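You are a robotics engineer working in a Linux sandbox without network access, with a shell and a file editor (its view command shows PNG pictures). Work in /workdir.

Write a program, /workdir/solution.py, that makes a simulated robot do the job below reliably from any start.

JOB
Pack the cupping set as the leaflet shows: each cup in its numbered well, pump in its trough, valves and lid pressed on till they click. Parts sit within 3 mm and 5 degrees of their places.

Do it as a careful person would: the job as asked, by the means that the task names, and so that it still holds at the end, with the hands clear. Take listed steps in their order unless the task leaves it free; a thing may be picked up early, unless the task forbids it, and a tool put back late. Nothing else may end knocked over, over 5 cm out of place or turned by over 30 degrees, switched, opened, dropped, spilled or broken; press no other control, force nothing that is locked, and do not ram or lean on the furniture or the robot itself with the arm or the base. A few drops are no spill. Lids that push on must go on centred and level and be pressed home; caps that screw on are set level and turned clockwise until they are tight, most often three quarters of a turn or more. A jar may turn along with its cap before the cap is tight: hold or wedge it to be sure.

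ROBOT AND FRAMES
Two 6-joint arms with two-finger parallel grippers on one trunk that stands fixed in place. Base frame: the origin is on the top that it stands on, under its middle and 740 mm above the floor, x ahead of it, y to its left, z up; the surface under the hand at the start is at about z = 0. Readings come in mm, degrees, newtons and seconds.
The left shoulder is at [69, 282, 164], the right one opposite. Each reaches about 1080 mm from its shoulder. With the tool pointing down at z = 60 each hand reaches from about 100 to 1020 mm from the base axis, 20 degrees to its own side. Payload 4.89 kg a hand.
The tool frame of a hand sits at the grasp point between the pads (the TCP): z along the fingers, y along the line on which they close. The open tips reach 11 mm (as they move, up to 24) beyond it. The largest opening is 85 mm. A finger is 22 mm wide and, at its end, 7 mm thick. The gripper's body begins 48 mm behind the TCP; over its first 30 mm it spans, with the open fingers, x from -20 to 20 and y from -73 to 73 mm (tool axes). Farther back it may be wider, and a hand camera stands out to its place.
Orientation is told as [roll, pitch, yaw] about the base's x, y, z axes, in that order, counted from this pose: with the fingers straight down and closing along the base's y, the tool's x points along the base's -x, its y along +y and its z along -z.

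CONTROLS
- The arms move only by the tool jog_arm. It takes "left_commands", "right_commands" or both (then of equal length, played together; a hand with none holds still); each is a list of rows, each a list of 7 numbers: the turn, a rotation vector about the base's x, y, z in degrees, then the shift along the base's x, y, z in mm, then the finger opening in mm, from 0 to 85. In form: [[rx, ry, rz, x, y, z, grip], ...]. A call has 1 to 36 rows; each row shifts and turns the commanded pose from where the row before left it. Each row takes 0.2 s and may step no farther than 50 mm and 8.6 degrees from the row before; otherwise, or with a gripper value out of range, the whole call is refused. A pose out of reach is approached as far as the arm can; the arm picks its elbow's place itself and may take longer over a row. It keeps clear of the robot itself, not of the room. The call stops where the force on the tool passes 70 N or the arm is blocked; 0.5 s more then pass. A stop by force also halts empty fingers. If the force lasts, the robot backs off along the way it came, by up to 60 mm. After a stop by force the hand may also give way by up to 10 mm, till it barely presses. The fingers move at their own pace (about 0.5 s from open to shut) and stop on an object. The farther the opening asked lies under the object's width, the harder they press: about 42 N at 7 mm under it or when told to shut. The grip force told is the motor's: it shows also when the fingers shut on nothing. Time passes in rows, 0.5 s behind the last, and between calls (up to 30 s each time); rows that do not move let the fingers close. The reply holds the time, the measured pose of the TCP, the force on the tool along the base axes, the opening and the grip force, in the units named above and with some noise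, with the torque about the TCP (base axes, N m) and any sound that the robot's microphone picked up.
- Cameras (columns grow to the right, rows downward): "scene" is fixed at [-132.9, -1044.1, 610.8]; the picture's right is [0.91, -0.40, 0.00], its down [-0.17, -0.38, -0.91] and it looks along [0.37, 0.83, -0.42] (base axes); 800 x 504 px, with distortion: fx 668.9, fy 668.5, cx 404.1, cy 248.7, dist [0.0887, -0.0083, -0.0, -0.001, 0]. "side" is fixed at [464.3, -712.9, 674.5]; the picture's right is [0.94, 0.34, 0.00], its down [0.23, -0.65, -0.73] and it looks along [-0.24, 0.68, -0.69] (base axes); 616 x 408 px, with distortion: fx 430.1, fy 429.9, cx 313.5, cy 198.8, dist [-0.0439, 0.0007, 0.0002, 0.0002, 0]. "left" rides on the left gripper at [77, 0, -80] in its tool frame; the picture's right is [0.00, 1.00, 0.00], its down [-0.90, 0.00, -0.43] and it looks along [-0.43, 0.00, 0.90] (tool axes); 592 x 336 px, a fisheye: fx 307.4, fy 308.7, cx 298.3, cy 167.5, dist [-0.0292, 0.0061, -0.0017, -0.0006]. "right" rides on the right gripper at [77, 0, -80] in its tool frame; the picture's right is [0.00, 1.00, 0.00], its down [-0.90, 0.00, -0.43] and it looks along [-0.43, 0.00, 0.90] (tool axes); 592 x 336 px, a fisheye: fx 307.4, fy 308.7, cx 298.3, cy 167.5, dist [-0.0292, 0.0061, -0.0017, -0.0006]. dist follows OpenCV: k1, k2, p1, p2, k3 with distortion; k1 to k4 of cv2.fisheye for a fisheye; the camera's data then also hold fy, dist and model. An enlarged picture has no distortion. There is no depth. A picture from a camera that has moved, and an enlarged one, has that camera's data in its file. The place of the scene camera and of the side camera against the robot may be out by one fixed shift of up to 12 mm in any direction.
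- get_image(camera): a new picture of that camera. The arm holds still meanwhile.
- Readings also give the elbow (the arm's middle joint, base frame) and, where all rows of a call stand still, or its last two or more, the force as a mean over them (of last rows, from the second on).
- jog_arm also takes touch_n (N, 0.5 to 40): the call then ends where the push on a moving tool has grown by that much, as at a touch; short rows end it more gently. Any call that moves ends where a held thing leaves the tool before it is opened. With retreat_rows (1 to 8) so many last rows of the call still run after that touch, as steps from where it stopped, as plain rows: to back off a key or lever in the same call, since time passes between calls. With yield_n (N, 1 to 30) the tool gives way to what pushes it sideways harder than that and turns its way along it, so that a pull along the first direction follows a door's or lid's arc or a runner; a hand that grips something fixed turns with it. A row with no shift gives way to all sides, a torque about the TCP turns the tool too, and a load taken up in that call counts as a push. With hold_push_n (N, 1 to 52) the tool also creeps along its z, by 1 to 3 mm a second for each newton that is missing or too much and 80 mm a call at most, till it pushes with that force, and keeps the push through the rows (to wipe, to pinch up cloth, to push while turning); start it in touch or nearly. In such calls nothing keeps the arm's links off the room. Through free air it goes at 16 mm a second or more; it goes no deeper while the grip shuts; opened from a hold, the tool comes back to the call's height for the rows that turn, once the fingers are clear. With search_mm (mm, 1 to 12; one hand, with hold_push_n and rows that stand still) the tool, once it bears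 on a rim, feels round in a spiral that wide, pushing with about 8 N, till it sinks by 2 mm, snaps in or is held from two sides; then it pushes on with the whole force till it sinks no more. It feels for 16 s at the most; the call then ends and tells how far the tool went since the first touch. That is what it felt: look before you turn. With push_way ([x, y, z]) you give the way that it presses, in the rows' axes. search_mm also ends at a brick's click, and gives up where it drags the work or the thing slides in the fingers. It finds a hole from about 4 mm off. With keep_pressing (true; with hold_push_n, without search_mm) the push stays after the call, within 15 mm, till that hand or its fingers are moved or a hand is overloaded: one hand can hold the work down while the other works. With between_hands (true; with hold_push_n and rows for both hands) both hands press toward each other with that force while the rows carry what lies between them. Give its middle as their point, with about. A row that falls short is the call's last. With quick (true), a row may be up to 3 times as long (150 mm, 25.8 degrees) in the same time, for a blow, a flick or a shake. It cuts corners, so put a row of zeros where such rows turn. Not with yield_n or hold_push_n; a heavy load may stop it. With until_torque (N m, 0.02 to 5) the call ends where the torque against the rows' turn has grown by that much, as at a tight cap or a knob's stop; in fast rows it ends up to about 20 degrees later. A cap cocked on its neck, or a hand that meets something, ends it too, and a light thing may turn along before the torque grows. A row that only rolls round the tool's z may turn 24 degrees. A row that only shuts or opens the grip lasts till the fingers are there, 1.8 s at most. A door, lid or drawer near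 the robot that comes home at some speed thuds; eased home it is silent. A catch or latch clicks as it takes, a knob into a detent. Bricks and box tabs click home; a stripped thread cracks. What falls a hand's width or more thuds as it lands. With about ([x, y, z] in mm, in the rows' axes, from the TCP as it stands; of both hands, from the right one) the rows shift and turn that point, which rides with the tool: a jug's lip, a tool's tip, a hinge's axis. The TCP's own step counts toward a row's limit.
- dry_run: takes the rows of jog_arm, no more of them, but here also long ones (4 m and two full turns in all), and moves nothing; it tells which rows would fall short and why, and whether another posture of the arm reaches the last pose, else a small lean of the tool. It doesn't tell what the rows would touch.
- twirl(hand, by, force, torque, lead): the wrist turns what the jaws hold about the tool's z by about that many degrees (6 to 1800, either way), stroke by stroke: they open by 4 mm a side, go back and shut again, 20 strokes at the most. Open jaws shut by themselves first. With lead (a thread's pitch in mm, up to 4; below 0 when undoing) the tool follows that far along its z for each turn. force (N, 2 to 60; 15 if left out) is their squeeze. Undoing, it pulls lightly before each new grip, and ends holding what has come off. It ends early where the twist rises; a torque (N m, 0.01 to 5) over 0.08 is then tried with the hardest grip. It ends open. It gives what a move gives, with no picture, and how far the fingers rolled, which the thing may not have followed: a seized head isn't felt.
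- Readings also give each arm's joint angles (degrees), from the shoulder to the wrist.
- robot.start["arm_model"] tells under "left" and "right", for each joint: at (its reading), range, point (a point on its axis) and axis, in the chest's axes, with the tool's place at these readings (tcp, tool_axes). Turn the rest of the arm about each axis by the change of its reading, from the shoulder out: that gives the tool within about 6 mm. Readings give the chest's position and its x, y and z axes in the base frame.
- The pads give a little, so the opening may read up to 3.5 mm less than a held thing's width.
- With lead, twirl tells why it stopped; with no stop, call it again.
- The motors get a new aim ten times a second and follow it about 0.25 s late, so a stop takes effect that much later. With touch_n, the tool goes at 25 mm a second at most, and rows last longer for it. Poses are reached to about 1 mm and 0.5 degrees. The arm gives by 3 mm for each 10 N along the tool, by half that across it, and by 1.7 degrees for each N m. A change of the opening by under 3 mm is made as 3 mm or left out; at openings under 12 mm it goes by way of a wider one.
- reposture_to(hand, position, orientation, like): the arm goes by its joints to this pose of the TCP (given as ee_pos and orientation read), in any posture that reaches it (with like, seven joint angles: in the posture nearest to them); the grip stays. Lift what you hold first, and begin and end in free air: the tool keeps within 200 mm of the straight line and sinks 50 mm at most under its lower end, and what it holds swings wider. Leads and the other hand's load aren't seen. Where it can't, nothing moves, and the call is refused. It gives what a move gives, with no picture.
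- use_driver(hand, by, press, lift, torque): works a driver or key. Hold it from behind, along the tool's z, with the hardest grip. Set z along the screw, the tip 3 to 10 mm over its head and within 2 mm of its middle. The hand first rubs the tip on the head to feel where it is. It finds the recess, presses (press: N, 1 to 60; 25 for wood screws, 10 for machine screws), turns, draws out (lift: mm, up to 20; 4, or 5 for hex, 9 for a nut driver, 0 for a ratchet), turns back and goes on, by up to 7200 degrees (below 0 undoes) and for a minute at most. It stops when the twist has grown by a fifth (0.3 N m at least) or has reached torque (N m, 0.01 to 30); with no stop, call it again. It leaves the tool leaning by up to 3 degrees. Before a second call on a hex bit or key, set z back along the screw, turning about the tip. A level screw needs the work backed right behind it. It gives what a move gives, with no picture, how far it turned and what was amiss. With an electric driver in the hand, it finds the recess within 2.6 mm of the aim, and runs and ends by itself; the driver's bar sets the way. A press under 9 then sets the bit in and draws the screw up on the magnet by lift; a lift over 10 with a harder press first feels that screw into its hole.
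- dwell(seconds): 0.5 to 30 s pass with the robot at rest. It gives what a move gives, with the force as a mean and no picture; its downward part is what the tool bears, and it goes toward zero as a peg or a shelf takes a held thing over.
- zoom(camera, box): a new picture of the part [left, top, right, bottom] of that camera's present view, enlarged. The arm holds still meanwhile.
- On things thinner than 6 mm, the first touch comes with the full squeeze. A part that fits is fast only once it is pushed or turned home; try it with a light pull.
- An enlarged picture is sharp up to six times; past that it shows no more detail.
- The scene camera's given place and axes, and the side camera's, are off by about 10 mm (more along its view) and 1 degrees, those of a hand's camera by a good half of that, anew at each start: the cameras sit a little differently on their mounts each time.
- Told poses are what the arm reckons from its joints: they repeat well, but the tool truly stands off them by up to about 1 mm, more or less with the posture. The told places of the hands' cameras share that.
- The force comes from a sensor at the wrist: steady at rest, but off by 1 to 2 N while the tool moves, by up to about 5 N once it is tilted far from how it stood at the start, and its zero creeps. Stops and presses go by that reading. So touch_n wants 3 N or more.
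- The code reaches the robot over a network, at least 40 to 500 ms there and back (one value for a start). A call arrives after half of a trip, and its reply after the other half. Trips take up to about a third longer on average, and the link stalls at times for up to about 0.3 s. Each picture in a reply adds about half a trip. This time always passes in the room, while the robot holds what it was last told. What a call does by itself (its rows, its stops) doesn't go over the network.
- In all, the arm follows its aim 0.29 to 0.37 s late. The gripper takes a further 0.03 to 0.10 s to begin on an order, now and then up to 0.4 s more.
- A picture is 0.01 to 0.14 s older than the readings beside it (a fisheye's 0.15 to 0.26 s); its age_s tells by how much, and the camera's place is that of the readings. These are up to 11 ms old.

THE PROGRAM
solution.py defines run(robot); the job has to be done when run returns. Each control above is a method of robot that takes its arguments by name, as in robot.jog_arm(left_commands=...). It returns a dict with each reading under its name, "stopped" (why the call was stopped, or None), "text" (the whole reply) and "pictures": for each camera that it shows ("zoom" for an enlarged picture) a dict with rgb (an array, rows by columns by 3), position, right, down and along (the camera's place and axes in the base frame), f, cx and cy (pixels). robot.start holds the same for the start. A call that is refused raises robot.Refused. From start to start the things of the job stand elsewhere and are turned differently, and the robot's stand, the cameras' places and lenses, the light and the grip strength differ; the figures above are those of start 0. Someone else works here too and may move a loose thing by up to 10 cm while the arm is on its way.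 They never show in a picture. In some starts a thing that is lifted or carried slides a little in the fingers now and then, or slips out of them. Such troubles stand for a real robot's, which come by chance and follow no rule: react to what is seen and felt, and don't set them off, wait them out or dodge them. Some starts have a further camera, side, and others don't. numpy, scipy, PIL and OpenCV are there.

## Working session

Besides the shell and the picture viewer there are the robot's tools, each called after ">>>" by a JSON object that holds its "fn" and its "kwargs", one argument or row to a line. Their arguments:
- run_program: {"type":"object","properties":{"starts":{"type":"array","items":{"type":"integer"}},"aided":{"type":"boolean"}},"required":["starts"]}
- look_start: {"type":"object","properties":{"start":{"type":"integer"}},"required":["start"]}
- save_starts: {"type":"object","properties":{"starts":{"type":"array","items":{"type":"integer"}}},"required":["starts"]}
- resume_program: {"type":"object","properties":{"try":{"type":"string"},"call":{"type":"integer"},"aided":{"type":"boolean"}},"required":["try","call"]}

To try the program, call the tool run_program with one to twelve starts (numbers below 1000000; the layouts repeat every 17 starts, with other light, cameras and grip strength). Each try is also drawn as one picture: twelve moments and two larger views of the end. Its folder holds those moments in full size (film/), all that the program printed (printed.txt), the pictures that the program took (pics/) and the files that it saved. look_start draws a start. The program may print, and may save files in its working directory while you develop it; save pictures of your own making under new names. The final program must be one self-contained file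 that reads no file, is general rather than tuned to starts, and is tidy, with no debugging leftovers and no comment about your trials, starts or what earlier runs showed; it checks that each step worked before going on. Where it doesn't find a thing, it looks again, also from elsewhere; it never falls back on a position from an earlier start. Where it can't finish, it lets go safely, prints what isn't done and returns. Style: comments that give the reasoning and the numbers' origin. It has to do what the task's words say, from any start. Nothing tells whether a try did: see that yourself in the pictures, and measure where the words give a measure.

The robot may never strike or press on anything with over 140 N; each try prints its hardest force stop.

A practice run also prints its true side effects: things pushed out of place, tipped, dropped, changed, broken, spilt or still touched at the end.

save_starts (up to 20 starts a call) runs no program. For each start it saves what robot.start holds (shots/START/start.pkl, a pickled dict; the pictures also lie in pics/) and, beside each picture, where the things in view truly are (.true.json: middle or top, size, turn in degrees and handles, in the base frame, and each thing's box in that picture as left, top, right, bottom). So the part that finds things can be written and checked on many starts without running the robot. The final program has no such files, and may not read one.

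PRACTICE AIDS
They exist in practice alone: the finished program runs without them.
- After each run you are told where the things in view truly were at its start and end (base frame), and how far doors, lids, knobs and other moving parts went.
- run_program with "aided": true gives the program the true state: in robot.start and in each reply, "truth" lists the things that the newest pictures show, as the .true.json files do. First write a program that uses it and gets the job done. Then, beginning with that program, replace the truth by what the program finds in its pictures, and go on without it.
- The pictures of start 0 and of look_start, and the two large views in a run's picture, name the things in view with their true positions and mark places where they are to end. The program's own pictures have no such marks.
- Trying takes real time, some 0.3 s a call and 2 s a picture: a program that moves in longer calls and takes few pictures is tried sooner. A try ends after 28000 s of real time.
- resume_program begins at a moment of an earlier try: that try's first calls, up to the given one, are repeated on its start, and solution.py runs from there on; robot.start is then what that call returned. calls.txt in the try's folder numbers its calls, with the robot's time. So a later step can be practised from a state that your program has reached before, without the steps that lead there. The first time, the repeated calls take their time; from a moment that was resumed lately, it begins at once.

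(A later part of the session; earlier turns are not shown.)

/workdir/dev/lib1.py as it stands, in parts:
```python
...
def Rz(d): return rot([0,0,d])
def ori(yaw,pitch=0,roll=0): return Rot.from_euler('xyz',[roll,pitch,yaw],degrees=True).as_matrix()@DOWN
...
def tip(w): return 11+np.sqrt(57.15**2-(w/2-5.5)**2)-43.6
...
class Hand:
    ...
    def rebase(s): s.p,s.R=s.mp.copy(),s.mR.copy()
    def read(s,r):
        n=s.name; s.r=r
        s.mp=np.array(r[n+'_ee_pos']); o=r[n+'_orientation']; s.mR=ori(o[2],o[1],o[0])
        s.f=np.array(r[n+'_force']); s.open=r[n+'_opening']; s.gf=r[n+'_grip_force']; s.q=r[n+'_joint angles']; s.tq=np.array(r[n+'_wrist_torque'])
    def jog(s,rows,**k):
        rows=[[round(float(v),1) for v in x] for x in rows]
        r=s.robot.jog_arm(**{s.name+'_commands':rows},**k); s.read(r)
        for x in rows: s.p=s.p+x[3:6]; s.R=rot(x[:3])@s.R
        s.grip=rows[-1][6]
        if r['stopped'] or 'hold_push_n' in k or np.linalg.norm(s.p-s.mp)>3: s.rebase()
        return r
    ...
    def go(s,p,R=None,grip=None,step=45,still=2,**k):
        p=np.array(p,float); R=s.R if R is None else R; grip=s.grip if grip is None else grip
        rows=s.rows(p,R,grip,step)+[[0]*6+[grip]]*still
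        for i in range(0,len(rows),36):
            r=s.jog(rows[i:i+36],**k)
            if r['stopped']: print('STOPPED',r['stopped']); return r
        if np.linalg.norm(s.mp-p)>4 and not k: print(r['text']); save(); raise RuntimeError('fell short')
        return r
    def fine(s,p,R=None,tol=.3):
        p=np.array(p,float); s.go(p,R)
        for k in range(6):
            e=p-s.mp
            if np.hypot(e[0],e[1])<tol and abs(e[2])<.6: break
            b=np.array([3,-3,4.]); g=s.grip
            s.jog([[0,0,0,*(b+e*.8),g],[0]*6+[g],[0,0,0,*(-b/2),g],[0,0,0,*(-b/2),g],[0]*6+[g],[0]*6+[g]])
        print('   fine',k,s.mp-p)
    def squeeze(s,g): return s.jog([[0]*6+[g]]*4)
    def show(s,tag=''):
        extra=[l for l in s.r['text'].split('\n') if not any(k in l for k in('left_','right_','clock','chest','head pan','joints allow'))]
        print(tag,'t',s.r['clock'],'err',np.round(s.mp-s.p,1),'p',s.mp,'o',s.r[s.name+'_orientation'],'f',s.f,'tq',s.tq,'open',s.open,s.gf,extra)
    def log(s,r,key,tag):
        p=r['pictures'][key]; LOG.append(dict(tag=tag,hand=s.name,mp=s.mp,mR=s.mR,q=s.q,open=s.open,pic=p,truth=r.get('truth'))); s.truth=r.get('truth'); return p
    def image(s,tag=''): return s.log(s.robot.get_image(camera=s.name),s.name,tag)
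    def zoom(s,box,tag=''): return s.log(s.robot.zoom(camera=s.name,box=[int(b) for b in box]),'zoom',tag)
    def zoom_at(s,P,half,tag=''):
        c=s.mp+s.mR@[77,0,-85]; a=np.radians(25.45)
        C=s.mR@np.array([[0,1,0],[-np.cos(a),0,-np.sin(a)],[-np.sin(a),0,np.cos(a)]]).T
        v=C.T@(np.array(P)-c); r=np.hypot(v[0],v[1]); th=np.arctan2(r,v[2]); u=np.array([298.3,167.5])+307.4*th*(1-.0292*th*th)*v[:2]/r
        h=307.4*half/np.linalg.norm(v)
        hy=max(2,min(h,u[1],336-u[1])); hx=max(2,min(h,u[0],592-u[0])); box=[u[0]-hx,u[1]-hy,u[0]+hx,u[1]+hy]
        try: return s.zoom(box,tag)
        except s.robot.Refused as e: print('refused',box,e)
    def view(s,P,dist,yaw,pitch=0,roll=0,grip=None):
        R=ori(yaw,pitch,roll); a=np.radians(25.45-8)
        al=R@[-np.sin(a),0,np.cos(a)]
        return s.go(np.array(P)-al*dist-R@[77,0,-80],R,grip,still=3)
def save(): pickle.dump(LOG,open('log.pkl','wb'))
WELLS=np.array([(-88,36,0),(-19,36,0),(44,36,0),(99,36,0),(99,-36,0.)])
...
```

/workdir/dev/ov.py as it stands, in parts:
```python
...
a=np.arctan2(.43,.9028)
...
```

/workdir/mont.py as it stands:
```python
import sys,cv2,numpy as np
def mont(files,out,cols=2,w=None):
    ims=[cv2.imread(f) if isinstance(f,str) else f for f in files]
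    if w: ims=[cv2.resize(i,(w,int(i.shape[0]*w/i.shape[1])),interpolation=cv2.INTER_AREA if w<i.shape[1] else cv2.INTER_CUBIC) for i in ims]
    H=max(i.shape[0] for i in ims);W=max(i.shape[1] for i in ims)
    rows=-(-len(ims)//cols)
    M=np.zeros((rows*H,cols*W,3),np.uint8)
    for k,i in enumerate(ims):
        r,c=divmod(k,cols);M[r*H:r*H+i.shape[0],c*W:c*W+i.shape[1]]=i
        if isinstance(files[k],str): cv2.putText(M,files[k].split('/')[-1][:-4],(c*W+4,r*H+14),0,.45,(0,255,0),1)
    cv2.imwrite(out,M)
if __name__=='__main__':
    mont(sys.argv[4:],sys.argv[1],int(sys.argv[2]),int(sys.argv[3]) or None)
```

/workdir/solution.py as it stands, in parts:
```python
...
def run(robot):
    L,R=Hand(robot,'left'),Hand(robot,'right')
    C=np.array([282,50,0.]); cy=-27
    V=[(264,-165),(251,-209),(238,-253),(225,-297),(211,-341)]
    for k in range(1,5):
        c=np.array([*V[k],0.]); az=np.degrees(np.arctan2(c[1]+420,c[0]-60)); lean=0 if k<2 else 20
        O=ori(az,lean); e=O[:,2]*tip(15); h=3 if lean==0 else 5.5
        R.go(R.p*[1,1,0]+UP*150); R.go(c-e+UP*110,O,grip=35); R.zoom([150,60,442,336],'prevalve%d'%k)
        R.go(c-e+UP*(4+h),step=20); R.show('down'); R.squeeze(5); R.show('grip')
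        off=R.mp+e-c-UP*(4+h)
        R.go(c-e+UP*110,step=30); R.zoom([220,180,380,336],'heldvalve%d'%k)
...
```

View /workdir/view/a.png

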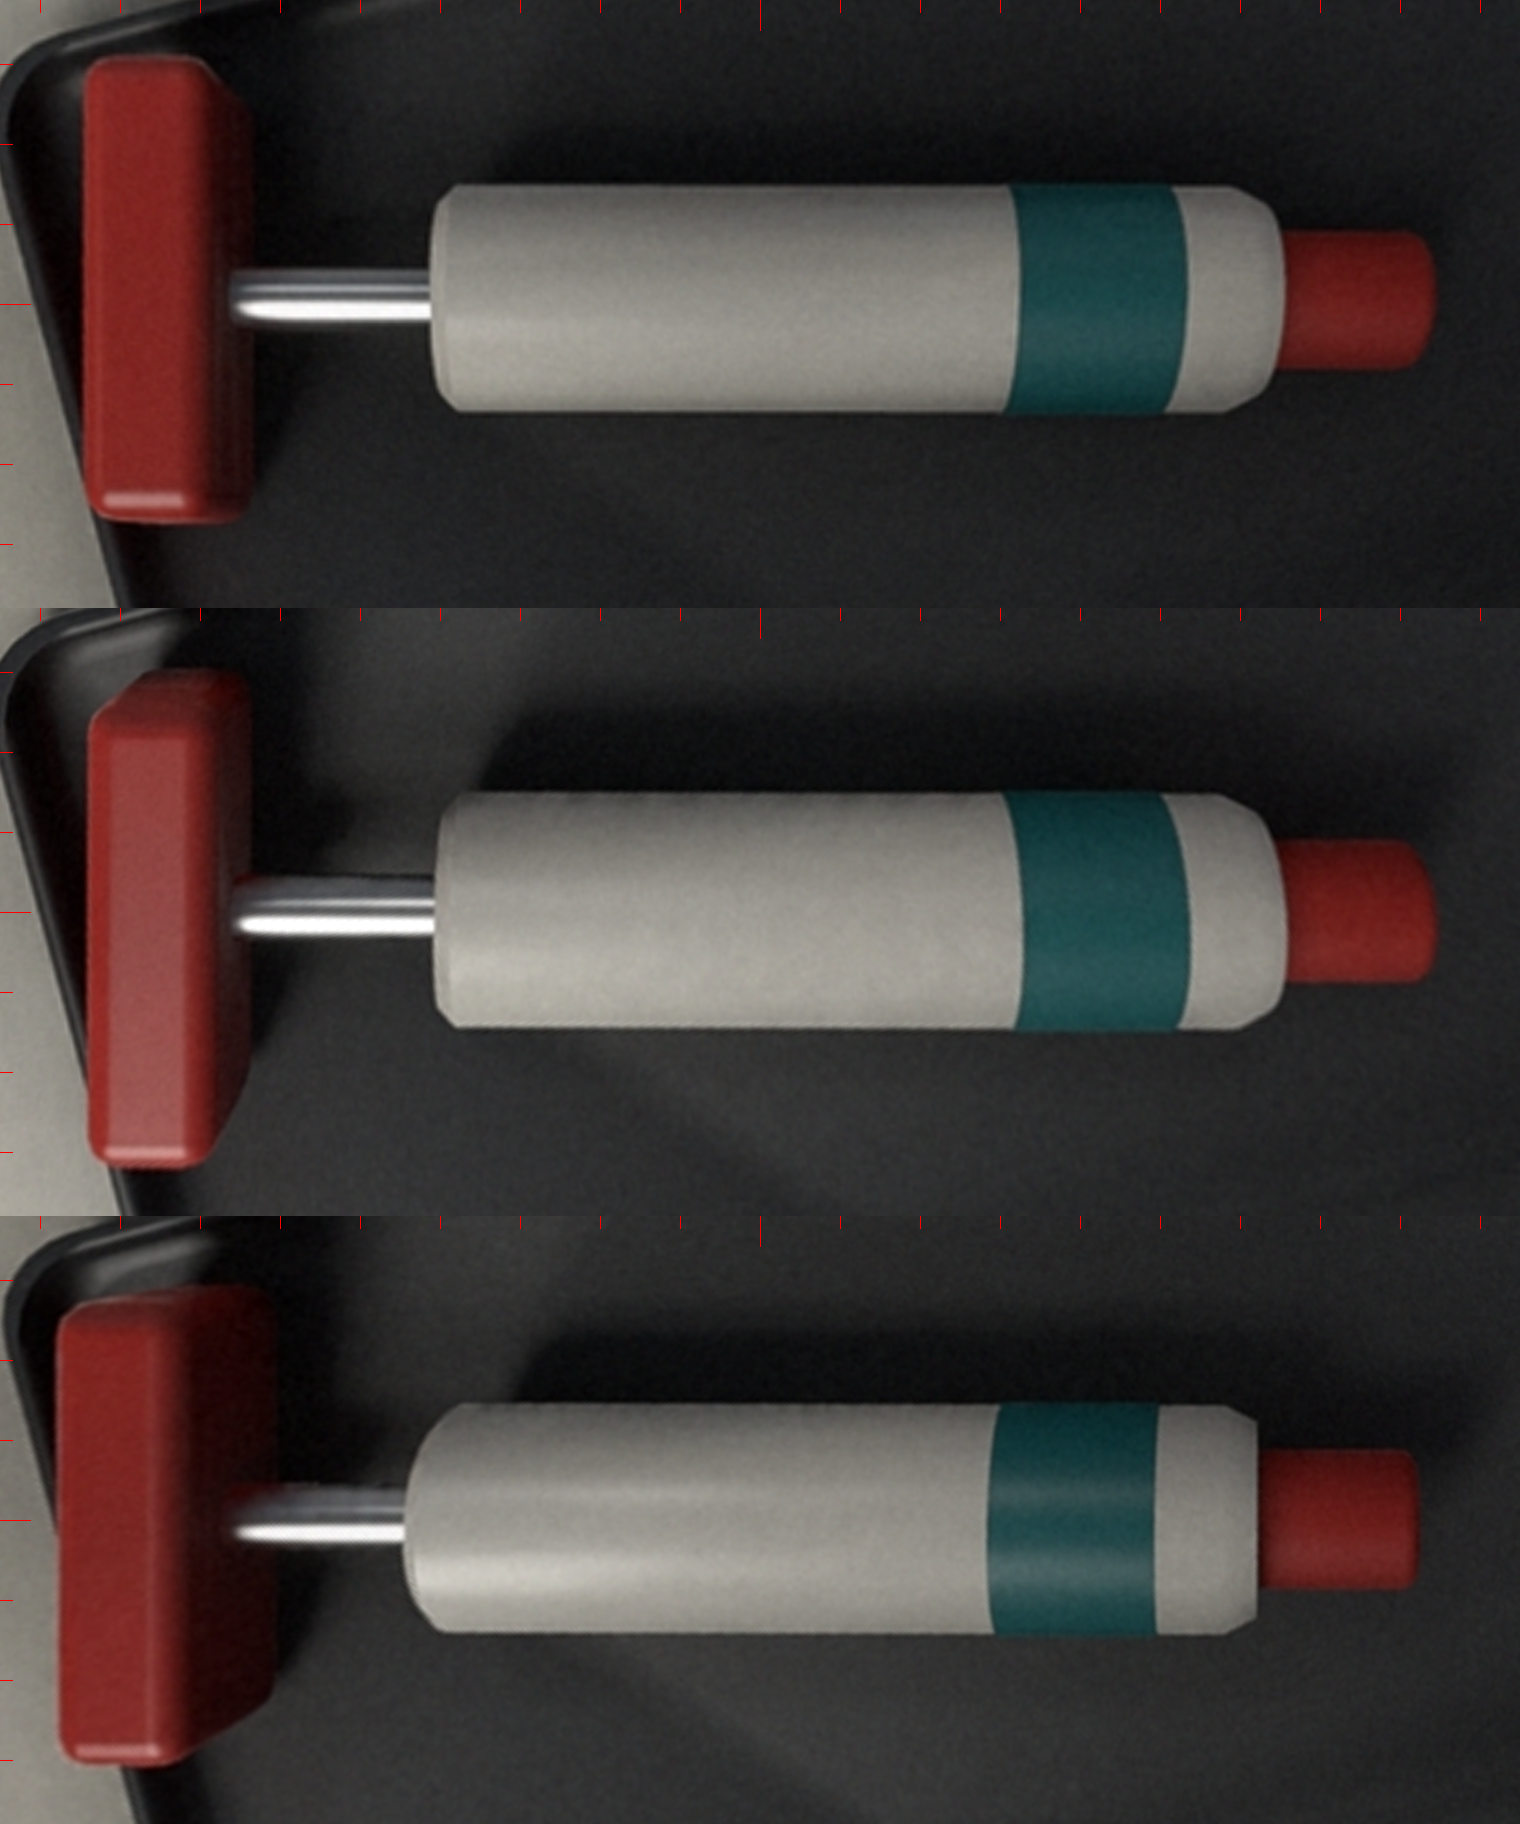

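```bash
cd /workdir && cat > dev/e9.py <<'EOF'
def tr(H,*keys): print([(t['name'][-8:],t['centre'],t['yaw'],t['tilt'],t['foot_top_z']) for t in H.truth if any(t['name'].endswith(k) for k in keys)])
def run(robot):
    L,R=Hand(robot,'left'),Hand(robot,'right')
    C=np.array([283,51,0.]); cy=-27
    R.go([330,-450,330])
    P=np.array([273,325,18.]); py=73
    O=ori(py,0,-8); print(O[:,2]); g=P+Rz(py)@[0,0,0]-O[:,2]*(tip(28)-4)
    L.go(g-O[:,2]*120,O,grip=38); L.zoom([100,20,492,316],'prepump')
    L.go(g,step=15,touch_n=6); L.show('down'); L.squeeze(18); L.show('grip')
    L.go(g-O[:,2]*130,step=30); L.show('up'); L.image('heldpump'); L.zoom([150,60,442,336],'heldpump'); tr(L,'pump','lid')
    O=ori(cy,0,-8); T=C+Rz(cy)@[-31.5,-40,0]; g=T-O[:,2]*(tip(28)-4)
    L.go(g+UP*150,O); L.zoom([100,20,492,316],'highpump')
    L.fine(g+UP*60); L.zoom([100,20,492,316],'hoverpump'); tr(L,'pump')
    L.go(g+UP*15,step=5,still=0,touch_n=5); L.show('touch, axis z %.1f'%(L.mp[2]-g[2])); L.image('touch'); tr(L,'pump')
    L.squeeze(36); L.image('open'); tr(L,'pump'); L.go(L.p+UP*130)
    L.view(C+UP*30,300,cy+90); L.zoom_at(C+UP*30,150,'pump in'); tr(L,'pump','case')
    D=np.array([421,365,14.]); ly=88
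    O=ori(ly); g=D+UP*(95-16+tip(12))
    L.go(L.p*[1,1,0]+UP*250); L.go(g+UP*110,O,grip=40); L.zoom([100,20,492,316],'prelid')
    L.go(g,step=15,touch_n=6); L.show('down'); L.squeeze(0); L.show('grip'); L.image('griplid')
    L.go(g+UP*120,step=30); L.show('up'); L.image('heldlid'); L.zoom([150,60,442,336],'heldlid'); tr(L,'lid')
    g=C+UP*(95-16+tip(12)); O=ori(cy)
    L.go(g+UP*120,O); L.image('highlid'); tr(L,'lid')
    L.fine(g+UP*45); L.image('hoverlid'); tr(L,'lid')
    L.go(g+UP*10,step=5,still=0,touch_n=5); L.show('touch, foot z %.1f'%(L.mp[2]-g[2])); L.image('touchlid'); tr(L,'lid')
    for F in (10,20,30,40,50):
        L.jog([[0]*7]*6,hold_push_n=F,push_way=[0,0,-1]); L.show('push %d, foot %.1f'%(F,L.mp[2]-g[2])); L.image('push'); tr(L,'lid')
        if L.r.get('heard'): break
    L.jog([[0,0,0,0,0,F*.37,0]]+[[0]*7]*2); L.show('eased'); L.rebase(); L.squeeze(40); L.go(L.p+UP*100)
    L.view(C+UP*50,330,cy+90,-30); L.zoom_at(C+UP*50,160,'lid on'); tr(L,'lid','case','pump')
    save()
EOF
cat dev/lib1.py dev/e9.py > solution.py
```

```text
(no output)
```

>>> {"fn": "resume_program", "kwargs": {
  "try": "010_start0",
  "call": 215,
  "aided": true
}}

```text
start 0: the program crashed; ended at 439 s after 2 calls; force stops 2, the hardest at 75 N; side effects: none; picture: runs/011_start0/film.png
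truly, at the start (base frame, mm): cupping case middle [282.0, 50.0, 17.0], turned -27.0 degrees; largest suction cup middle [387.0, -381.0, 36.0], turned -107.0 degrees; large suction cup middle [433.0, -228.0, 36.0], turned -107.0 degrees; middle suction cup middle [316.0, -323.0, 36.0], turned -107.0 degrees; small suction cup middle [415.0, -306.0, 36.0], turned -107.0 degrees; smallest suction cup middle [349.0, -229.0, 36.0], turned -107.0 degrees; hand suction pump middle [273.0, 325.0, 18.0], turned 73.0 degrees; yellow valve middle [264.0, -165.0, 15.0], turned 73.0 degrees; yellow valve middle [251.0, -209.0, 15.0], turned 73.0 degrees; yellow valve middle [238.0, -253.0, 15.0], turned 73.0 degrees; yellow valve middle [225.0, -297.0, 15.0], turned 73.0 degrees; yellow valve middle [211.0, -341.0, 15.0], turned 73.0 degrees; cupping case lid middle [421.0, 365.0, 62.0], turned -92.0 degrees; cupping set leaflet middle [635.0, 40.0, 133.0], turned -90.0 degrees; black cupping tray middle [319.0, -277.0, 6.0], turned -107.0 degrees; black pump tray middle [367.0, 366.0, 7.0], turned -92.0 degrees
truly, at the end (base frame, mm): cupping case middle [306.0, 201.0, 17.0], turned -11.0 degrees; largest suction cup middle [227.0, 253.0, 38.0], turned -146.0 degrees; large suction cup middle [294.0, 240.0, 38.0], turned -54.0 degrees; middle suction cup middle [356.0, 229.0, 38.0], turned -132.0 degrees; small suction cup middle [410.0, 220.0, 38.0], turned -95.0 degrees; smallest suction cup middle [397.0, 147.0, 38.0], turned -1.0 degrees; hand suction pump middle [278.0, 379.0, 18.0], turned 64.0 degrees; yellow valve middle [228.0, 253.0, 74.0], turned 11.0 degrees; yellow valve middle [294.0, 240.0, 73.0], turned 13.0 degrees; yellow valve middle [356.0, 229.0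, 73.0], turned -88.0 degrees; yellow valve middle [396.0, 250.0, 33.0], turned -136.0 degrees; yellow valve middle [339.0, -4.0, 11.0], turned -130.0 degrees; cupping case lid middle [431.0, 395.0, 62.0], turned -101.0 degrees; black pump tray middle [377.0, 407.0, 7.0], turned -101.0 degrees; yellow t-shirt middle [293.0, -571.0, 32.0], its own corners (two of the hem, then the upper outer ends) [[214.0, -575.0, 1.0], [286.0, -567.0, 1.0], [342.0, -669.0, 1.0], [238.0, -494.0, 1.0]], the middle of its top edge [377.0, -594.0, 5.0], 20% lying open; pink towel middle [310.0, 682.0, 18.0], its own corners [[334.0, 695.0, 3.0], [239.0, 767.0, 4.0], [268.0, 568.0, 3.0], [443.0, 613.0, 5.0]], 42% lying open
[ 0.13 -0.04 -0.99]
clock: 439.2
left_ee_pos: [257.2, 333.2, 161.5]
left_orientation: [-7.9, -0.1, 71.4]
left_force: [-0.9, 0.4, 0.6]
left_wrist_torque: [-0.04, -0.11, 0.01]
left_opening: 37.9
left_grip_force: 0.2
left_joint angles: [-22.4, -59.9, 0.0, 147.9, 94.2, 84.9, 49.2]
left_elbow: [-277.0, 273.0, 376.8]
left hand out of reach, approached as far as the arm can: row 11 (row 11: the arm would meet the robot's body; short by 7.0 mm and 2.0 degrees)
right_ee_pos: [330.3, -449.9, 329.5]
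right_orientation: [-0.1, 1.1, 0.0]
right_force: [-0.1, 0.2, -0.3]
right_wrist_torque: [-0.03, -0.02, -0.01]
right_opening: 85.2
right_grip_force: 0.1
right_joint angles: [-35.1, -35.3, 0.0, 116.2, 80.2, 90.7, -35.1]
right_elbow: [-137.1, -273.0, 511.1]
left joints allow a turn about the tool's z of: [220.0, -120.0]
chest position: [-0.1, 0.1, 163.9]
chest axes: [[1.0, 0.0, 0.0], [0.0, 1.0, 0.0], [0.0, 0.0, 1.0]]
stops so far: 2, the hardest at 75 N
Traceback (most recent call last):
  File "solution.py", line 87, in run
    L.go(g-O[:,2]*120,O,grip=38); L.zoom([100,20,492,316],'prepump')
    ~~~~^^^^^^^^^^^^^^^^^^^^^^^^
  File "solution.py", line 47, in go
    if np.linalg.norm(s.mp-p)>4 and not k: print(r['text']); save(); raise RuntimeError('fell short')
                                                                     ^^^^^^^^^^^^^^^^^^^^^^^^^^^^^^^^
RuntimeError: fell short
```

View /workdir/runs/011_start0/film.png

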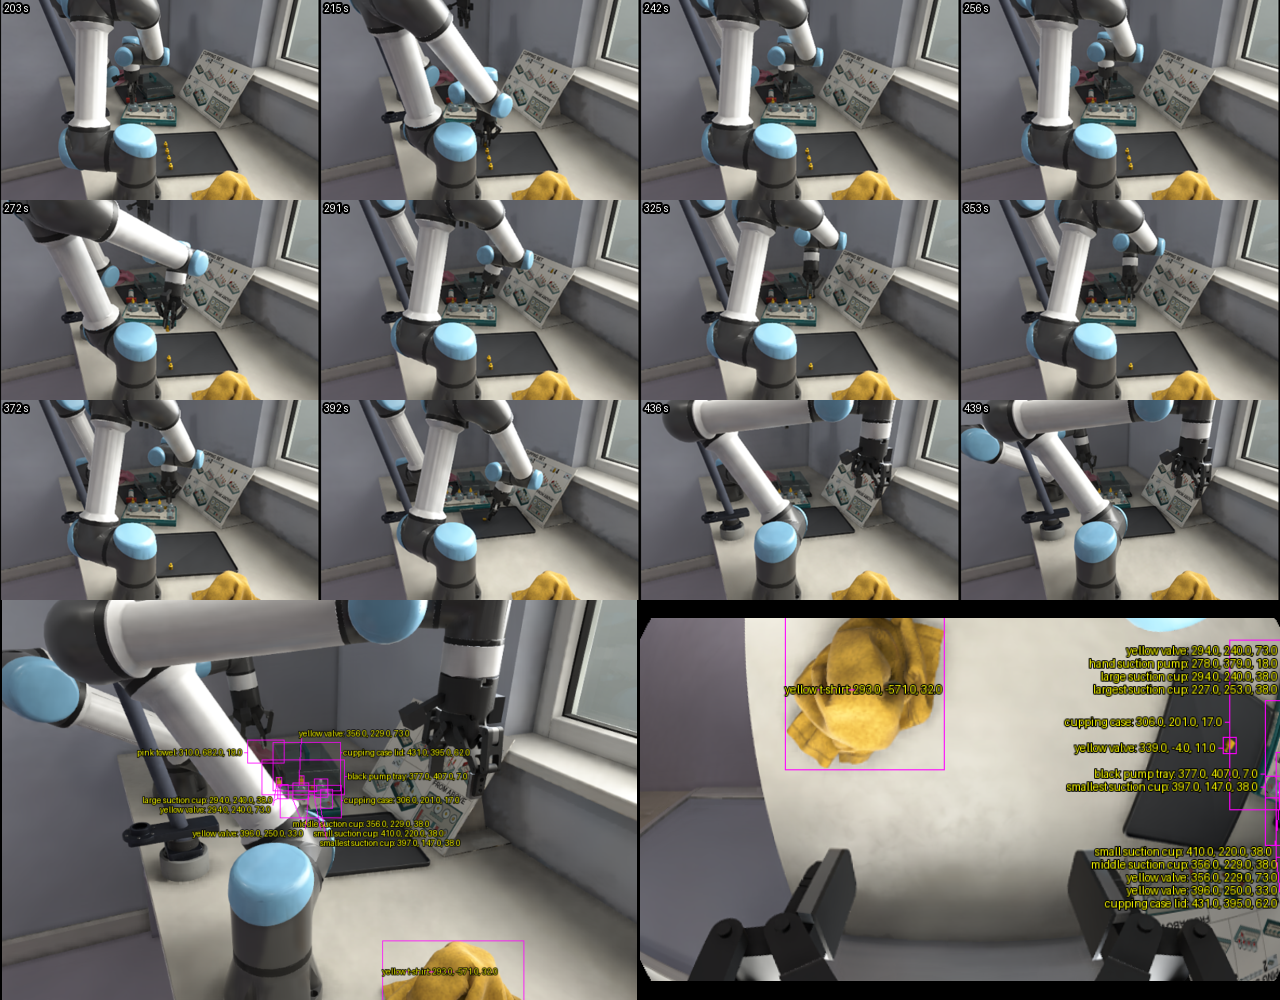

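```bash
cd /workdir && sed -n '100,112p;205,225p' runs/011_start0/calls.txt; echo; sed -n '100,112p;205,225p' runs/010_start0/calls.txt; ls runs/011_start0/film; head -c 600 runs/011_start0/printed.txt
```

```text
100 189.7 s jog_arm
101 192.3 s jog_arm
102 194.9 s jog_arm
103 197.5 s jog_arm
104 200.1 s jog_arm
105 203.2 s jog_arm
106 205.0 s jog_arm
107 206.6 s jog_arm
108 210.0 s jog_arm
109 210.4 s zoom
110 213.2 s jog_arm
111 215.3 s jog_arm
112 217.5 s jog_arm
205 413.1 s zoom
206 415.3 s jog_arm
207 417.7 s jog_arm
208 419.9 s jog_arm
209 422.1 s jog_arm
210 424.3 s jog_arm
211 426.5 s jog_arm
212 428.3 s jog_arm
213 428.7 s zoom
214 430.8 s jog_arm
215 433.8 s jog_arm
216 436.0 s jog_arm
217 439.2 s jog_arm

100 189.7 s jog_arm
101 192.3 s jog_arm
102 194.9 s jog_arm
103 197.5 s jog_arm
104 200.1 s jog_arm
105 203.2 s jog_arm
106 205.0 s jog_arm
107 206.6 s jog_arm
108 210.0 s jog_arm
109 210.4 s zoom
110 213.2 s jog_arm
111 215.3 s jog_arm
112 217.5 s jog_arm
205 409.8 s zoom
206 412.0 s jog_arm
207 414.1 s jog_arm
208 416.3 s jog_arm
209 418.5 s jog_arm
210 420.7 s jog_arm
211 422.9 s jog_arm
212 424.7 s jog_arm
213 425.1 s zoom
214 427.2 s jog_arm
215 430.2 s jog_arm
00_203s.png
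01_215s.png
02_242s.png
03_256s.png
04_272s.png
05_291s.png
06_325s.png
07_353s.png
08_372s.png
09_392s.png
10_436s.png
11_439s.png
[ 0.13 -0.04 -0.99]
clock: 439.2
left_ee_pos: [257.2, 333.2, 161.5]
left_orientation: [-7.9, -0.1, 71.4]
left_force: [-0.9, 0.4, 0.6]
left_wrist_torque: [-0.04, -0.11, 0.01]
left_opening: 37.9
left_grip_force: 0.2
left_joint angles: [-22.4, -59.9, 0.0, 147.9, 94.2, 84.9, 49.2]
left_elbow: [-277.0, 273.0, 376.8]
left hand out of reach, approached as far as the arm can: row 11 (row 11: the arm would meet the robot's body; short by 7.0 mm and 2.0 degrees)
right_ee_pos: [330.3, -449.9, 329.5]
right_orientation: [-0.1, 1.1, 0.0]
right_force: [-0.1, 0.2, -0.3]
right_wrist_torque: [-0.03, -0.02, -0.0
```

```bash
cd /workdir && python3 - <<'EOF'
s=open('dev/e9.py').read()
s=s.replace("C=np.array([283,51,0.])","C=np.array([282,50,0.])").replace("R.go([330,-450,330])","R.go([330,-450,330]); L.go([400,300,330])")
s=s.replace("O=ori(py,0,-8)","O=ori(py,-18,-5)").replace("O=ori(cy,0,-8)","O=ori(cy,-18,-5)").replace("L.go(g-O[:,2]*120,O,grip=38)","L.go(g-O[:,2]*120,O,grip=38)")
open('dev/e9.py','w').write(s)
EOF
cat dev/lib1.py dev/e9.py > solution.py
```

```text
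(no output)
```

>>> {"fn": "run_program", "kwargs": {
  "starts": [0],
  "aided": true
}}

```text
start 0: the program ran to its end; ended at 93 s after 48 calls; force stops 0; side effects: none; picture: runs/012_start0/film.png
truly, at the start (base frame, mm): cupping case middle [282.0, 50.0, 17.0], turned -27.0 degrees; largest suction cup middle [387.0, -381.0, 36.0], turned -107.0 degrees; large suction cup middle [433.0, -228.0, 36.0], turned -107.0 degrees; middle suction cup middle [316.0, -323.0, 36.0], turned -107.0 degrees; small suction cup middle [415.0, -306.0, 36.0], turned -107.0 degrees; smallest suction cup middle [349.0, -229.0, 36.0], turned -107.0 degrees; hand suction pump middle [273.0, 325.0, 18.0], turned 73.0 degrees; yellow valve middle [264.0, -165.0, 15.0], turned 73.0 degrees; yellow valve middle [251.0, -209.0, 15.0], turned 73.0 degrees; yellow valve middle [238.0, -253.0, 15.0], turned 73.0 degrees; yellow valve middle [225.0, -297.0, 15.0], turned 73.0 degrees; yellow valve middle [211.0, -341.0, 15.0], turned 73.0 degrees; cupping case lid middle [421.0, 365.0, 62.0], turned -92.0 degrees; cupping set leaflet middle [635.0, 40.0, 133.0], turned -90.0 degrees; black cupping tray middle [319.0, -277.0, 6.0], turned -107.0 degrees; black pump tray middle [367.0, 366.0, 7.0], turned -92.0 degrees
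truly, at the end (base frame, mm): cupping case middle [282.0, 50.0, 17.0], turned -27.0 degrees; largest suction cup middle [387.0, -381.0, 36.0], turned -107.0 degrees; large suction cup middle [433.0, -228.0, 36.0], turned -107.0 degrees; middle suction cup middle [316.0, -323.0, 36.0], turned -107.0 degrees; small suction cup middle [415.0, -306.0, 36.0], turned -107.0 degrees; smallest suction cup middle [349.0, -229.0, 36.0], turned -107.0 degrees; hand suction pump middle [273.0, 325.0, 18.0], turned 73.0 degrees; yellow valve middle [264.0, -165.0, 15.0], turned 73.0 degrees; yellow valve middle [251.0, -209.0, 15.0], turned 73.0 degrees; yellow valve middle [238.0, -253.0, 15.0], turned 73.0 degrees; yellow valve middle [225.0, -297.0, 15.0], turned 73.0 degrees; yellow valve middle [211.0, -341.0, 15.0], turned 73.0 degrees; cupping case lid middle [282.0, 50.0, 74.0], turned 153.0 degrees; yellow t-shirt middle [293.0, -571.0, 32.0], its own corners (two of the hem, then the upper outer ends) [[214.0, -575.0, 1.0], [286.0, -567.0, 1.0], [342.0, -669.0, 1.0], [238.0, -494.0, 1.0]], the middle of its top edge [377.0, -594.0, 5.0], 20% lying open; black cupping tray middle [319.0, -277.0, 6.0], turned -107.0 degrees
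] open 17.2 0.0 ["stopped in row 8 (left hand): the force on the tool changed by as much as was asked; the commanded pose now lies on the row's line, as far along as the tool got"]
[('ion pump', [273.0, 325.0, 18.0], 73.0, 0, [4.0, 32.0])]
[('ion pump', [273.0, 325.0, 18.0], 73.0, 0, [4.0, 32.0])]
[('ing case', [282.0, 51.0, 17.0], -27.0, 0, [0.0, 34.0]), ('ion pump', [273.0, 325.0, 18.0], 73.0, 0, [4.0, 32.0])]
down t 56.5 err [0.4 0.  0.3] p [421.4 365.  117.8] o [-0.2, 0.0, 88.0] f [-0.1  0.1  0.5] tq [-0.01 -0.01 -0.01] open 40.4 0.0 []
grip t 58.5 err [0.3 0.  0.5] p [421.3 365.  118. ] o [-0.2, 0.0, 88.0] f [0.6 0.  0.4] tq [ 0.1  -0.08 -0.04] open 16.1 42.1 []
up t 61.6 err [-0.5 -0.3 -0.1] p [420.5 364.7 237.4] o [-0.2, 0.0, 88.0] f [ 0.6  0.2 -2.4] tq [-0.04  0.07  0.  ] open 16.1 42.0 []
[('case lid', [421.0, 364.0, 181.0], -92.0, 0, [133.0, 229.0])]
[('case lid', [282.0, 50.0, 167.0], 153.0, 0, [119.0, 214.0])]
   fine 0 [ 0.   -0.2  -0.25]
[('case lid', [282.0, 49.0, 92.0], 153.0, 0, [44.0, 139.0])]
STOPPED stopped in row 5 (left hand): the force on the tool changed by as much as was asked; the commanded pose now lies on the row's line, as far along as the tool got
touch, foot z 28.6 t 72.3 err [0. 0. 0.] p [282.4  50.3 132.1] o [0.3, 0.3, -27.1] f [-0.2  0.7 -1.3] tq [-0.02 -0.02 -0.02] open 16.1 42.3 ["stopped in row 5 (left hand): the force on the tool changed by as much as was asked; the commanded pose now lies on the row's line, as far along as the tool got"]
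[('case lid', [282.0, 50.0, 76.0], 153.0, 1, [27.0, 125.0])]
push 10, foot 27.9 t 75.2 err [0. 0. 0.] p [282.4  50.6 131.4] o [-0.1, -0.1, -27.2] f [-1.   5.6  8.1] tq [ 0.18  0.08 -0.03] open 16.1 41.8 []
[('case lid', [282.0, 50.0, 75.0], 153.0, 0, [27.0, 122.0])]
push 20, foot 27.8 t 78.0 err [0. 0. 0.] p [282.6  50.5 131.3] o [-0.1, -0.1, -27.2] f [-2.9  7.5 18.8] tq [ 0.26  0.2  -0.03] open 16.1 42.1 []
[('case lid', [282.0, 50.0, 75.0], 153.0, 0, [27.0, 122.0])]
push 30, foot 26.8 t 80.9 err [0. 0. 0.] p [282.3  51.1 130.3] o [0.1, -0.1, -27.2] f [-4.2  9.1 26.1] tq [ 0.47  0.21 -0.1 ] open 16.1 41.4 ['heard: snap']
[('case lid', [282.0, 51.0, 74.0], 153.0, 0, [26.0, 121.0])]
eased t 83.1 err [0. 0. 0.] p [281.9  50.3 130.1] o [0.0, -0.2, -27.1] f [ 0.6  1.  -3.5] tq [ 0.15 -0.19 -0.02] open 16.1 41.9 []
[('ing case', [282.0, 50.0, 17.0], -27.0, 0, [0.0, 34.0]), ('ion pump', [273.0, 325.0, 18.0], 73.0, 0, [4.0, 32.0]), ('case lid', [282.0, 50.0, 74.0], 153.0, 0, [26.0, 121.0])]
```

```bash
cd /workdir && sed 's/\["stopped in row.*/STOP/' runs/012_start0/printed.txt | head -14 | cut -c1-260; cat > dev/show.py <<'EOF'
import sys; sys.path.insert(0,'dev')
from ov import *
import glob
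LOG=pickle.load(open(glob.glob('runs/%s_*/log.pkl'%sys.argv[1])[0],'rb'))
sel=sys.argv[4:]
ims=[]
for i,e in enumerate(LOG):
    if not sel or any(e['tag'].startswith(s) or s==str(i) for s in sel):
        im=e['pic']['rgb'][:,:,::-1].copy(); cv2.putText(im,'%d %s'%(i,e['tag']),(4,18),0,.6,(0,255,0),2); ims.append(im)
mont(ims,'view/a.png',int(sys.argv[2]),int(sys.argv[3]))
EOF
python3 dev/show.py 012 4 450 prepump 1 prelid griplid heldlid highlid hoverlid touchlid 'lid on'
```

```text
[ 0.17  0.27 -0.95]
down t 15.3 err [0. 0. 0.] p [264.  311.6  64.6] o [-5.1, -18.1, 73.1] f [0.6 0.8 0.5] tq [-0.12  0.08  0.01] open 38.4 0.1 ["left hand out of reach, approached as far as the arm can: row 8 (row 8: the arm would meet the robot's body; short by 13.0 mm and 0.0 
grip t 17.3 err [-0.1  0.  -0.1] p [263.9 311.6  64.5] o [-5.1, -18.1, 73.1] f [0.4 0.6 0.9] tq [-0.11  0.08  0.01] open 17.6 0.1 []
up t 19.6 err [0.2 0.4 0.1] p [247.2 285.1 160.1] o [-5.1, -18.1, 73.1] f [0.8 0.7 0.5] tq [-0.11  0.12  0.01] open 17.6 0.2 []
[('ion pump', [273.0, 325.0, 18.0], 73.0, 0, [4.0, 32.0]), ('case lid', [421.0, 365.0, 62.0], -92.0, 0, [14.0, 109.0])]
   fine 2 [ 0.1   0.01 -0.27]
[('ion pump', [273.0, 325.0, 18.0], 73.0, 0, [4.0, 32.0])]
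STOPPED stopped in row 8 (left hand): the force on the tool changed by as much as was asked; the commanded pose now lies on the row's line, as far along as the tool got
touch, axis z 28.3 t 35.2 err [0. 0. 0.] p [231.2  33.3  47.2] o [-4.8, -17.9, -27.1] f [ 0.  -0.6  1.8] tq [ 0.14 -0.04  0.02] open 17.2 0.0 STOP
[('ion pump', [273.0, 325.0, 18.0], 73.0, 0, [4.0, 32.0])]
[('ion pump', [273.0, 325.0, 18.0], 73.0, 0, [4.0, 32.0])]
[('ing case', [282.0, 51.0, 17.0], -27.0, 0, [0.0, 34.0]), ('ion pump', [273.0, 325.0, 18.0], 73.0, 0, [4.0, 32.0])]
down t 56.5 err [0.4 0.  0.3] p [421.4 365.  117.8] o [-0.2, 0.0, 88.0] f [-0.1  0.1  0.5] tq [-0.01 -0.01 -0.01] open 40.4 0.0 []
grip t 58.5 err [0.3 0.  0.5] p [421.3 365.  118. ] o [-0.2, 0.0, 88.0] f [0.6 0.  0.4] tq [ 0.1  -0.08 -0.04] open 16.1 42.1 []
```

View /workdir/view/a.png

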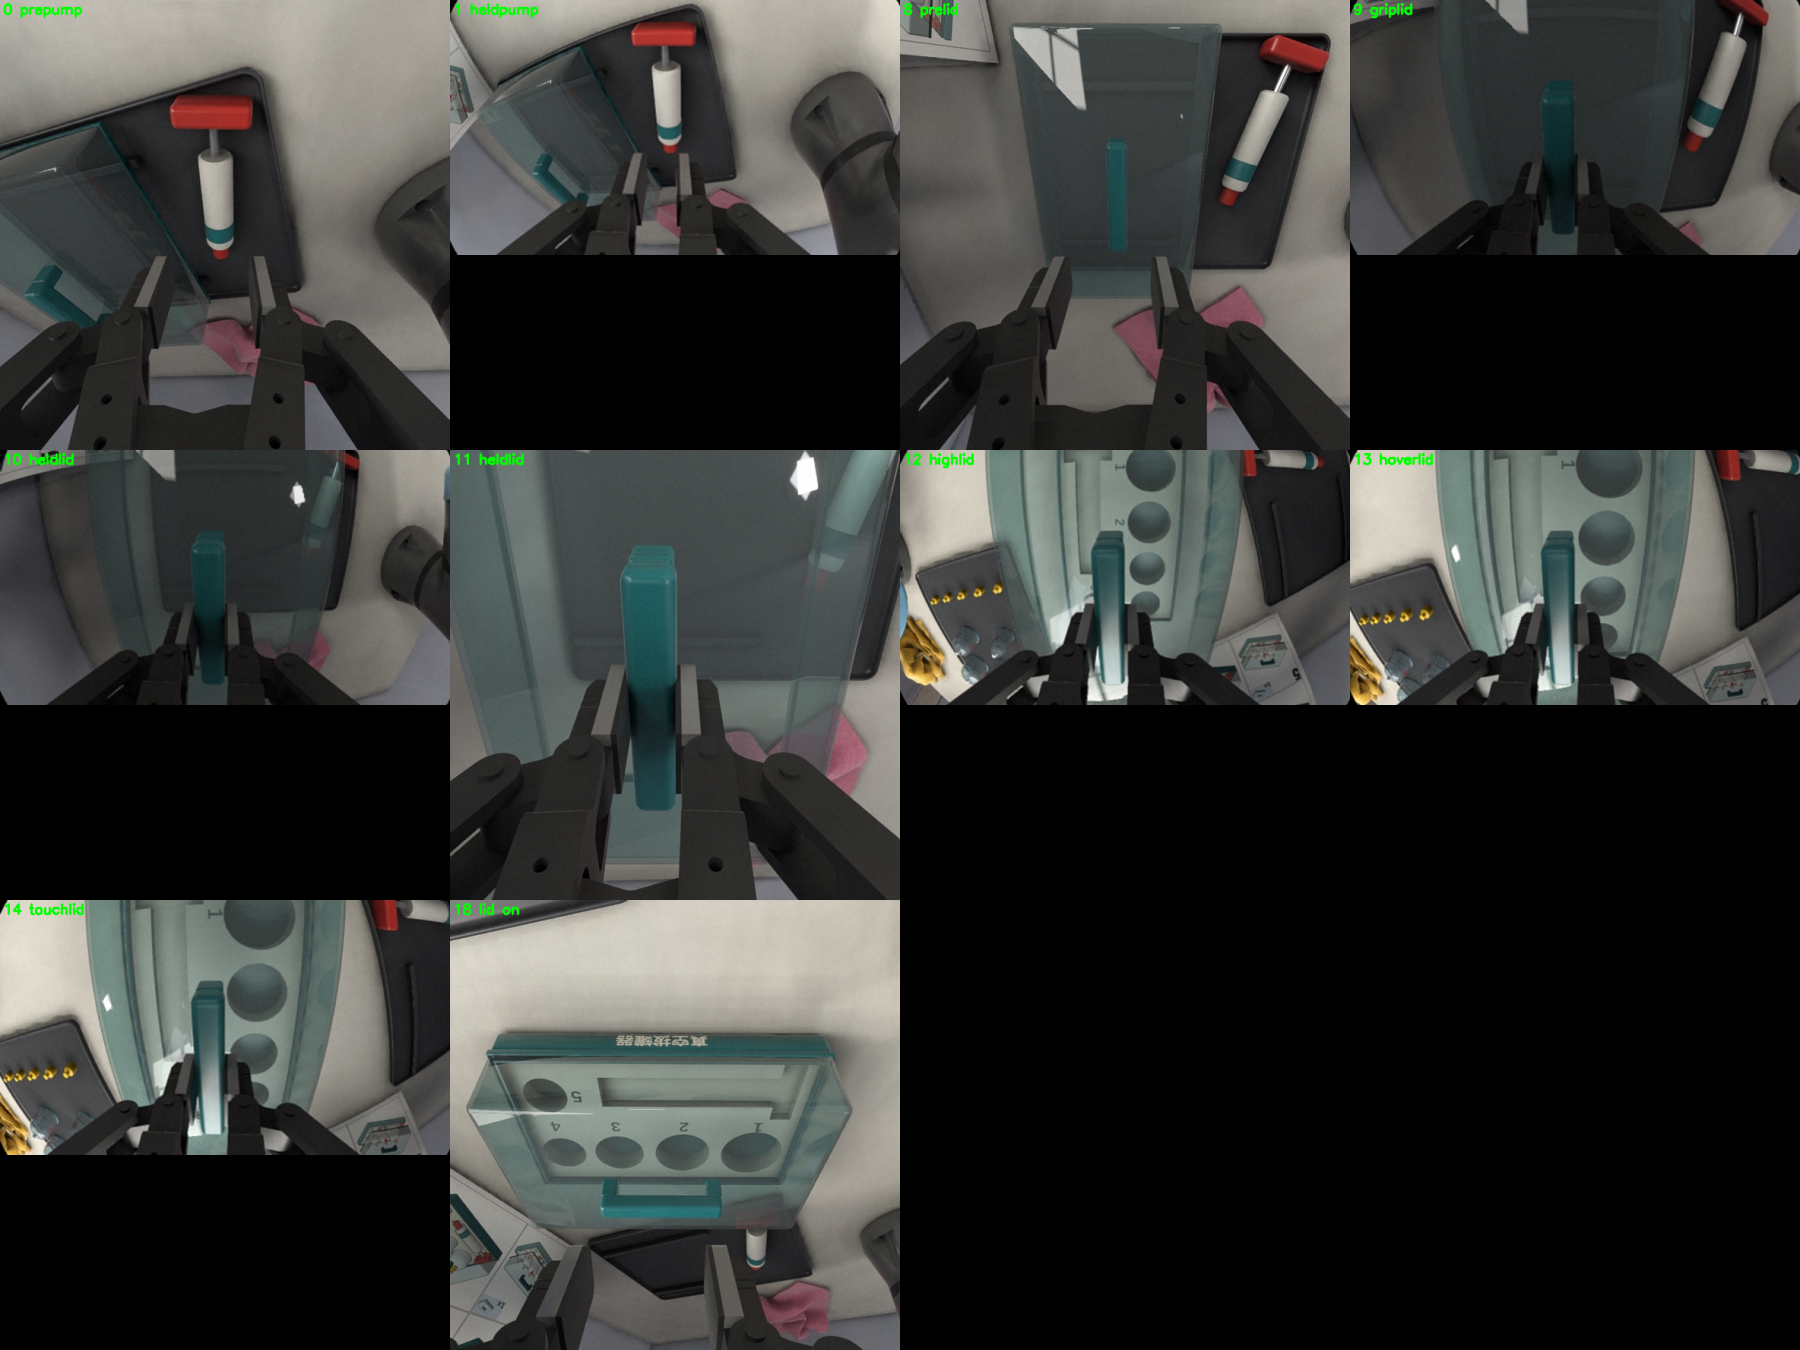

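```bash
cd /workdir && python3 - <<'EOF'
import pickle
s=pickle.load(open('shots/0/start.pkl','rb'))
m=s['arm_model']
for h in ('left',):
    print(h,{k:v for k,v in m[h].items() if k!='joints'})
    for j in m[h].get('joints',[]): print(j)
print([j['range'] for j in m['right']['joints']])
print(s.keys())
EOF
cat dev/sweep.py | head -50; grep -h -o "another posture[^;\"]*\|no other posture[^;\"]*" runs/*/printed.txt | sort | uniq -c | head
```

```text
left {'at': [-3.62, 18.05, 0.0, 82.84, 100.91, 90.13, -3.61], 'range': [[-170.0, 170.0], [-95.0, 112.0], [0.0, 0.0], [2.0, 164.0], [-66.0, 273.0], [-170.0, 170.0], [-175.0, 175.0]], 'point': [[60.0, 420.0, 0.0], [68.7, 282.3, 0.0], [68.7, 282.3, 0.0], [191.9, 421.3, 404.1], [576.0, 445.6, 330.1], [584.0, 318.9, 330.1], [683.9, 325.4, 230.1]], 'axis': [[0.0, 0.0, -1.0], [-0.0631, 0.998, 0.0], [0.0, 0.0, 0.0], [-0.0631, 0.998, 0.0], [0.0631, -0.998, 0.0], [0.998, 0.0631, 0.0003], [-0.0002, -0.0022, 1.0]], 'slides': [False, False, False, False, False, False, False], 'tcp': [683.9, 325.7, 88.0], 'tool_axes': [[-1.0, -0.0001, -0.0002], [-0.0001, 1.0, 0.0022], [0.0002, 0.0022, -1.0]]}
import re
def sweep(robot,H,poses,grip):
    p,R=H.mp,H.mR; rows=[]
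    for q,S in poses:
        rows.append([*Rot.from_matrix(S@R.T).as_rotvec(degrees=True),*(np.array(q)-p),grip]); p,R=np.array(q,float),S
    t=robot.dry_run(**{H.name+'_commands':[[float(v) for v in x] for x in rows]})['text']
    m=re.search(r'short: row ([\d, ]+)',t); bad=[int(x) for x in re.findall(r'\d+',m.group(1))] if m else []
    return ''.join('-' if i+1 in bad else 'o' for i in range(len(rows)))
      1 another posture of the arm reaches the last pose)Traceback (most recent call last):
  File "<stdin>", line 7, in <module>
KeyError: 'joints'
```

```bash
cd /workdir && cat > dev/e10.py <<'EOF'
def tr(H,*keys): print([(t['name'][-8:],t['centre'],t['yaw'],t['tilt'],t['foot_top_z']) for t in H.truth if any(t['name'].endswith(k) for k in keys)])
def run(robot):
    L,R=Hand(robot,'left'),Hand(robot,'right')
    C=np.array([282,50,0.]); cy=-27
    L.go([400,400,330]); R.go([380,-250,300])
    c=np.array([316,-323,0.]); w=44; z=4+31+tip(w)
    R.go(c+UP*130,ori(-62),grip=60); R.go(c+UP*z,step=20); R.squeeze(w-8); R.show('grip'); R.go(c+UP*(z+85))
    W=C+Rz(cy)@WELLS[2]; R.go(W+UP*(z+85),ori(cy))
    for d in ([0,1.5,0],[0,2.5,0],[0,3.5,0],[2,0,0],[3,0,0],[0,0,0]):
        d=Rz(cy)@d; R.fine(W+d+UP*(z+28)); R.go(W+d+UP*(z-5),step=5,still=0,touch_n=5); R.show('cup foot %.1f off %s'%(R.mp[2]-z+4,Rz(-cy)@(R.mp-W))); R.go(R.p+UP*30); R.rebase()
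    R.go(c+UP*(z+85)); R.go(c+UP*z); R.squeeze(60); R.go(c+UP*150); R.go([330,-450,330])
    P=np.array([273,325,18.]); py=73
    O=ori(py,-25,-3); g=P+Rz(py)@[-10,0,0]-O[:,2]*(tip(28)-3)
    L.go([350,250,250],O,grip=38); L.go(g+UP*110); L.zoom([100,20,492,316],'prepump')
    L.go(g,step=15,touch_n=6); L.show('down'); L.squeeze(18); L.show('grip')
    L.go(g+UP*130,step=30); L.show('up'); L.image('heldpump'); L.zoom([150,60,442,336],'heldpump'); tr(L,'pump','lid')
    O=ori(cy,-25,-3); T=C+Rz(cy)@[-41.5,-40,0]; g=T-O[:,2]*(tip(28)-3)
    L.go(g+UP*150,O); L.zoom([100,20,492,316],'highpump')
    L.fine(g+UP*60); L.zoom([100,20,492,316],'hoverpump'); tr(L,'pump')
    L.go(g+UP*15,step=5,still=0,touch_n=5); L.show('touch, axis z %.1f'%(L.mp[2]-g[2])); L.image('touch'); tr(L,'pump')
    L.squeeze(36); L.image('open'); tr(L,'pump'); L.go(L.p+UP*130)
    L.view(C+UP*30,300,cy+90); L.zoom_at(C+UP*30,150,'pump in'); tr(L,'pump','case')
    D=np.array([421,365,14.]); ly=88
    O=ori(ly); g=D+UP*(95-16+tip(12))
    L.go(L.p*[1,1,0]+UP*250); L.go(g+UP*110,O,grip=40); 
    L.fine(g); L.squeeze(0); L.show('grip'); L.go(g+UP*120,step=30)
    g=C+UP*(95-16+tip(12)); O=ori(cy)
    L.go(g+UP*120,O)
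    for d,a in (([0,1.5,0],0),([0,-1.5,0],0),([0,3,0],0),([1.5,0,0],0),([-1.5,0,0],0),([3,0,0],0),([0,0,0],1),([0,0,0],-1),([0,0,0],2)):
        d=Rz(cy)@d; L.fine(g+d+UP*42,ori(cy+a)); L.go(g+d+UP*20,step=5,still=0,touch_n=6); L.show('lid foot %.1f off %s'%(L.mp[2]-g[2],Rz(-cy)@(L.mp-g))); L.image('touchlid'); tr(L,'lid','case'); L.go(L.p+UP*16); L.rebase()
    save()
EOF
cat dev/lib1.py dev/e10.py > solution.py
```

```text
(no output)
```

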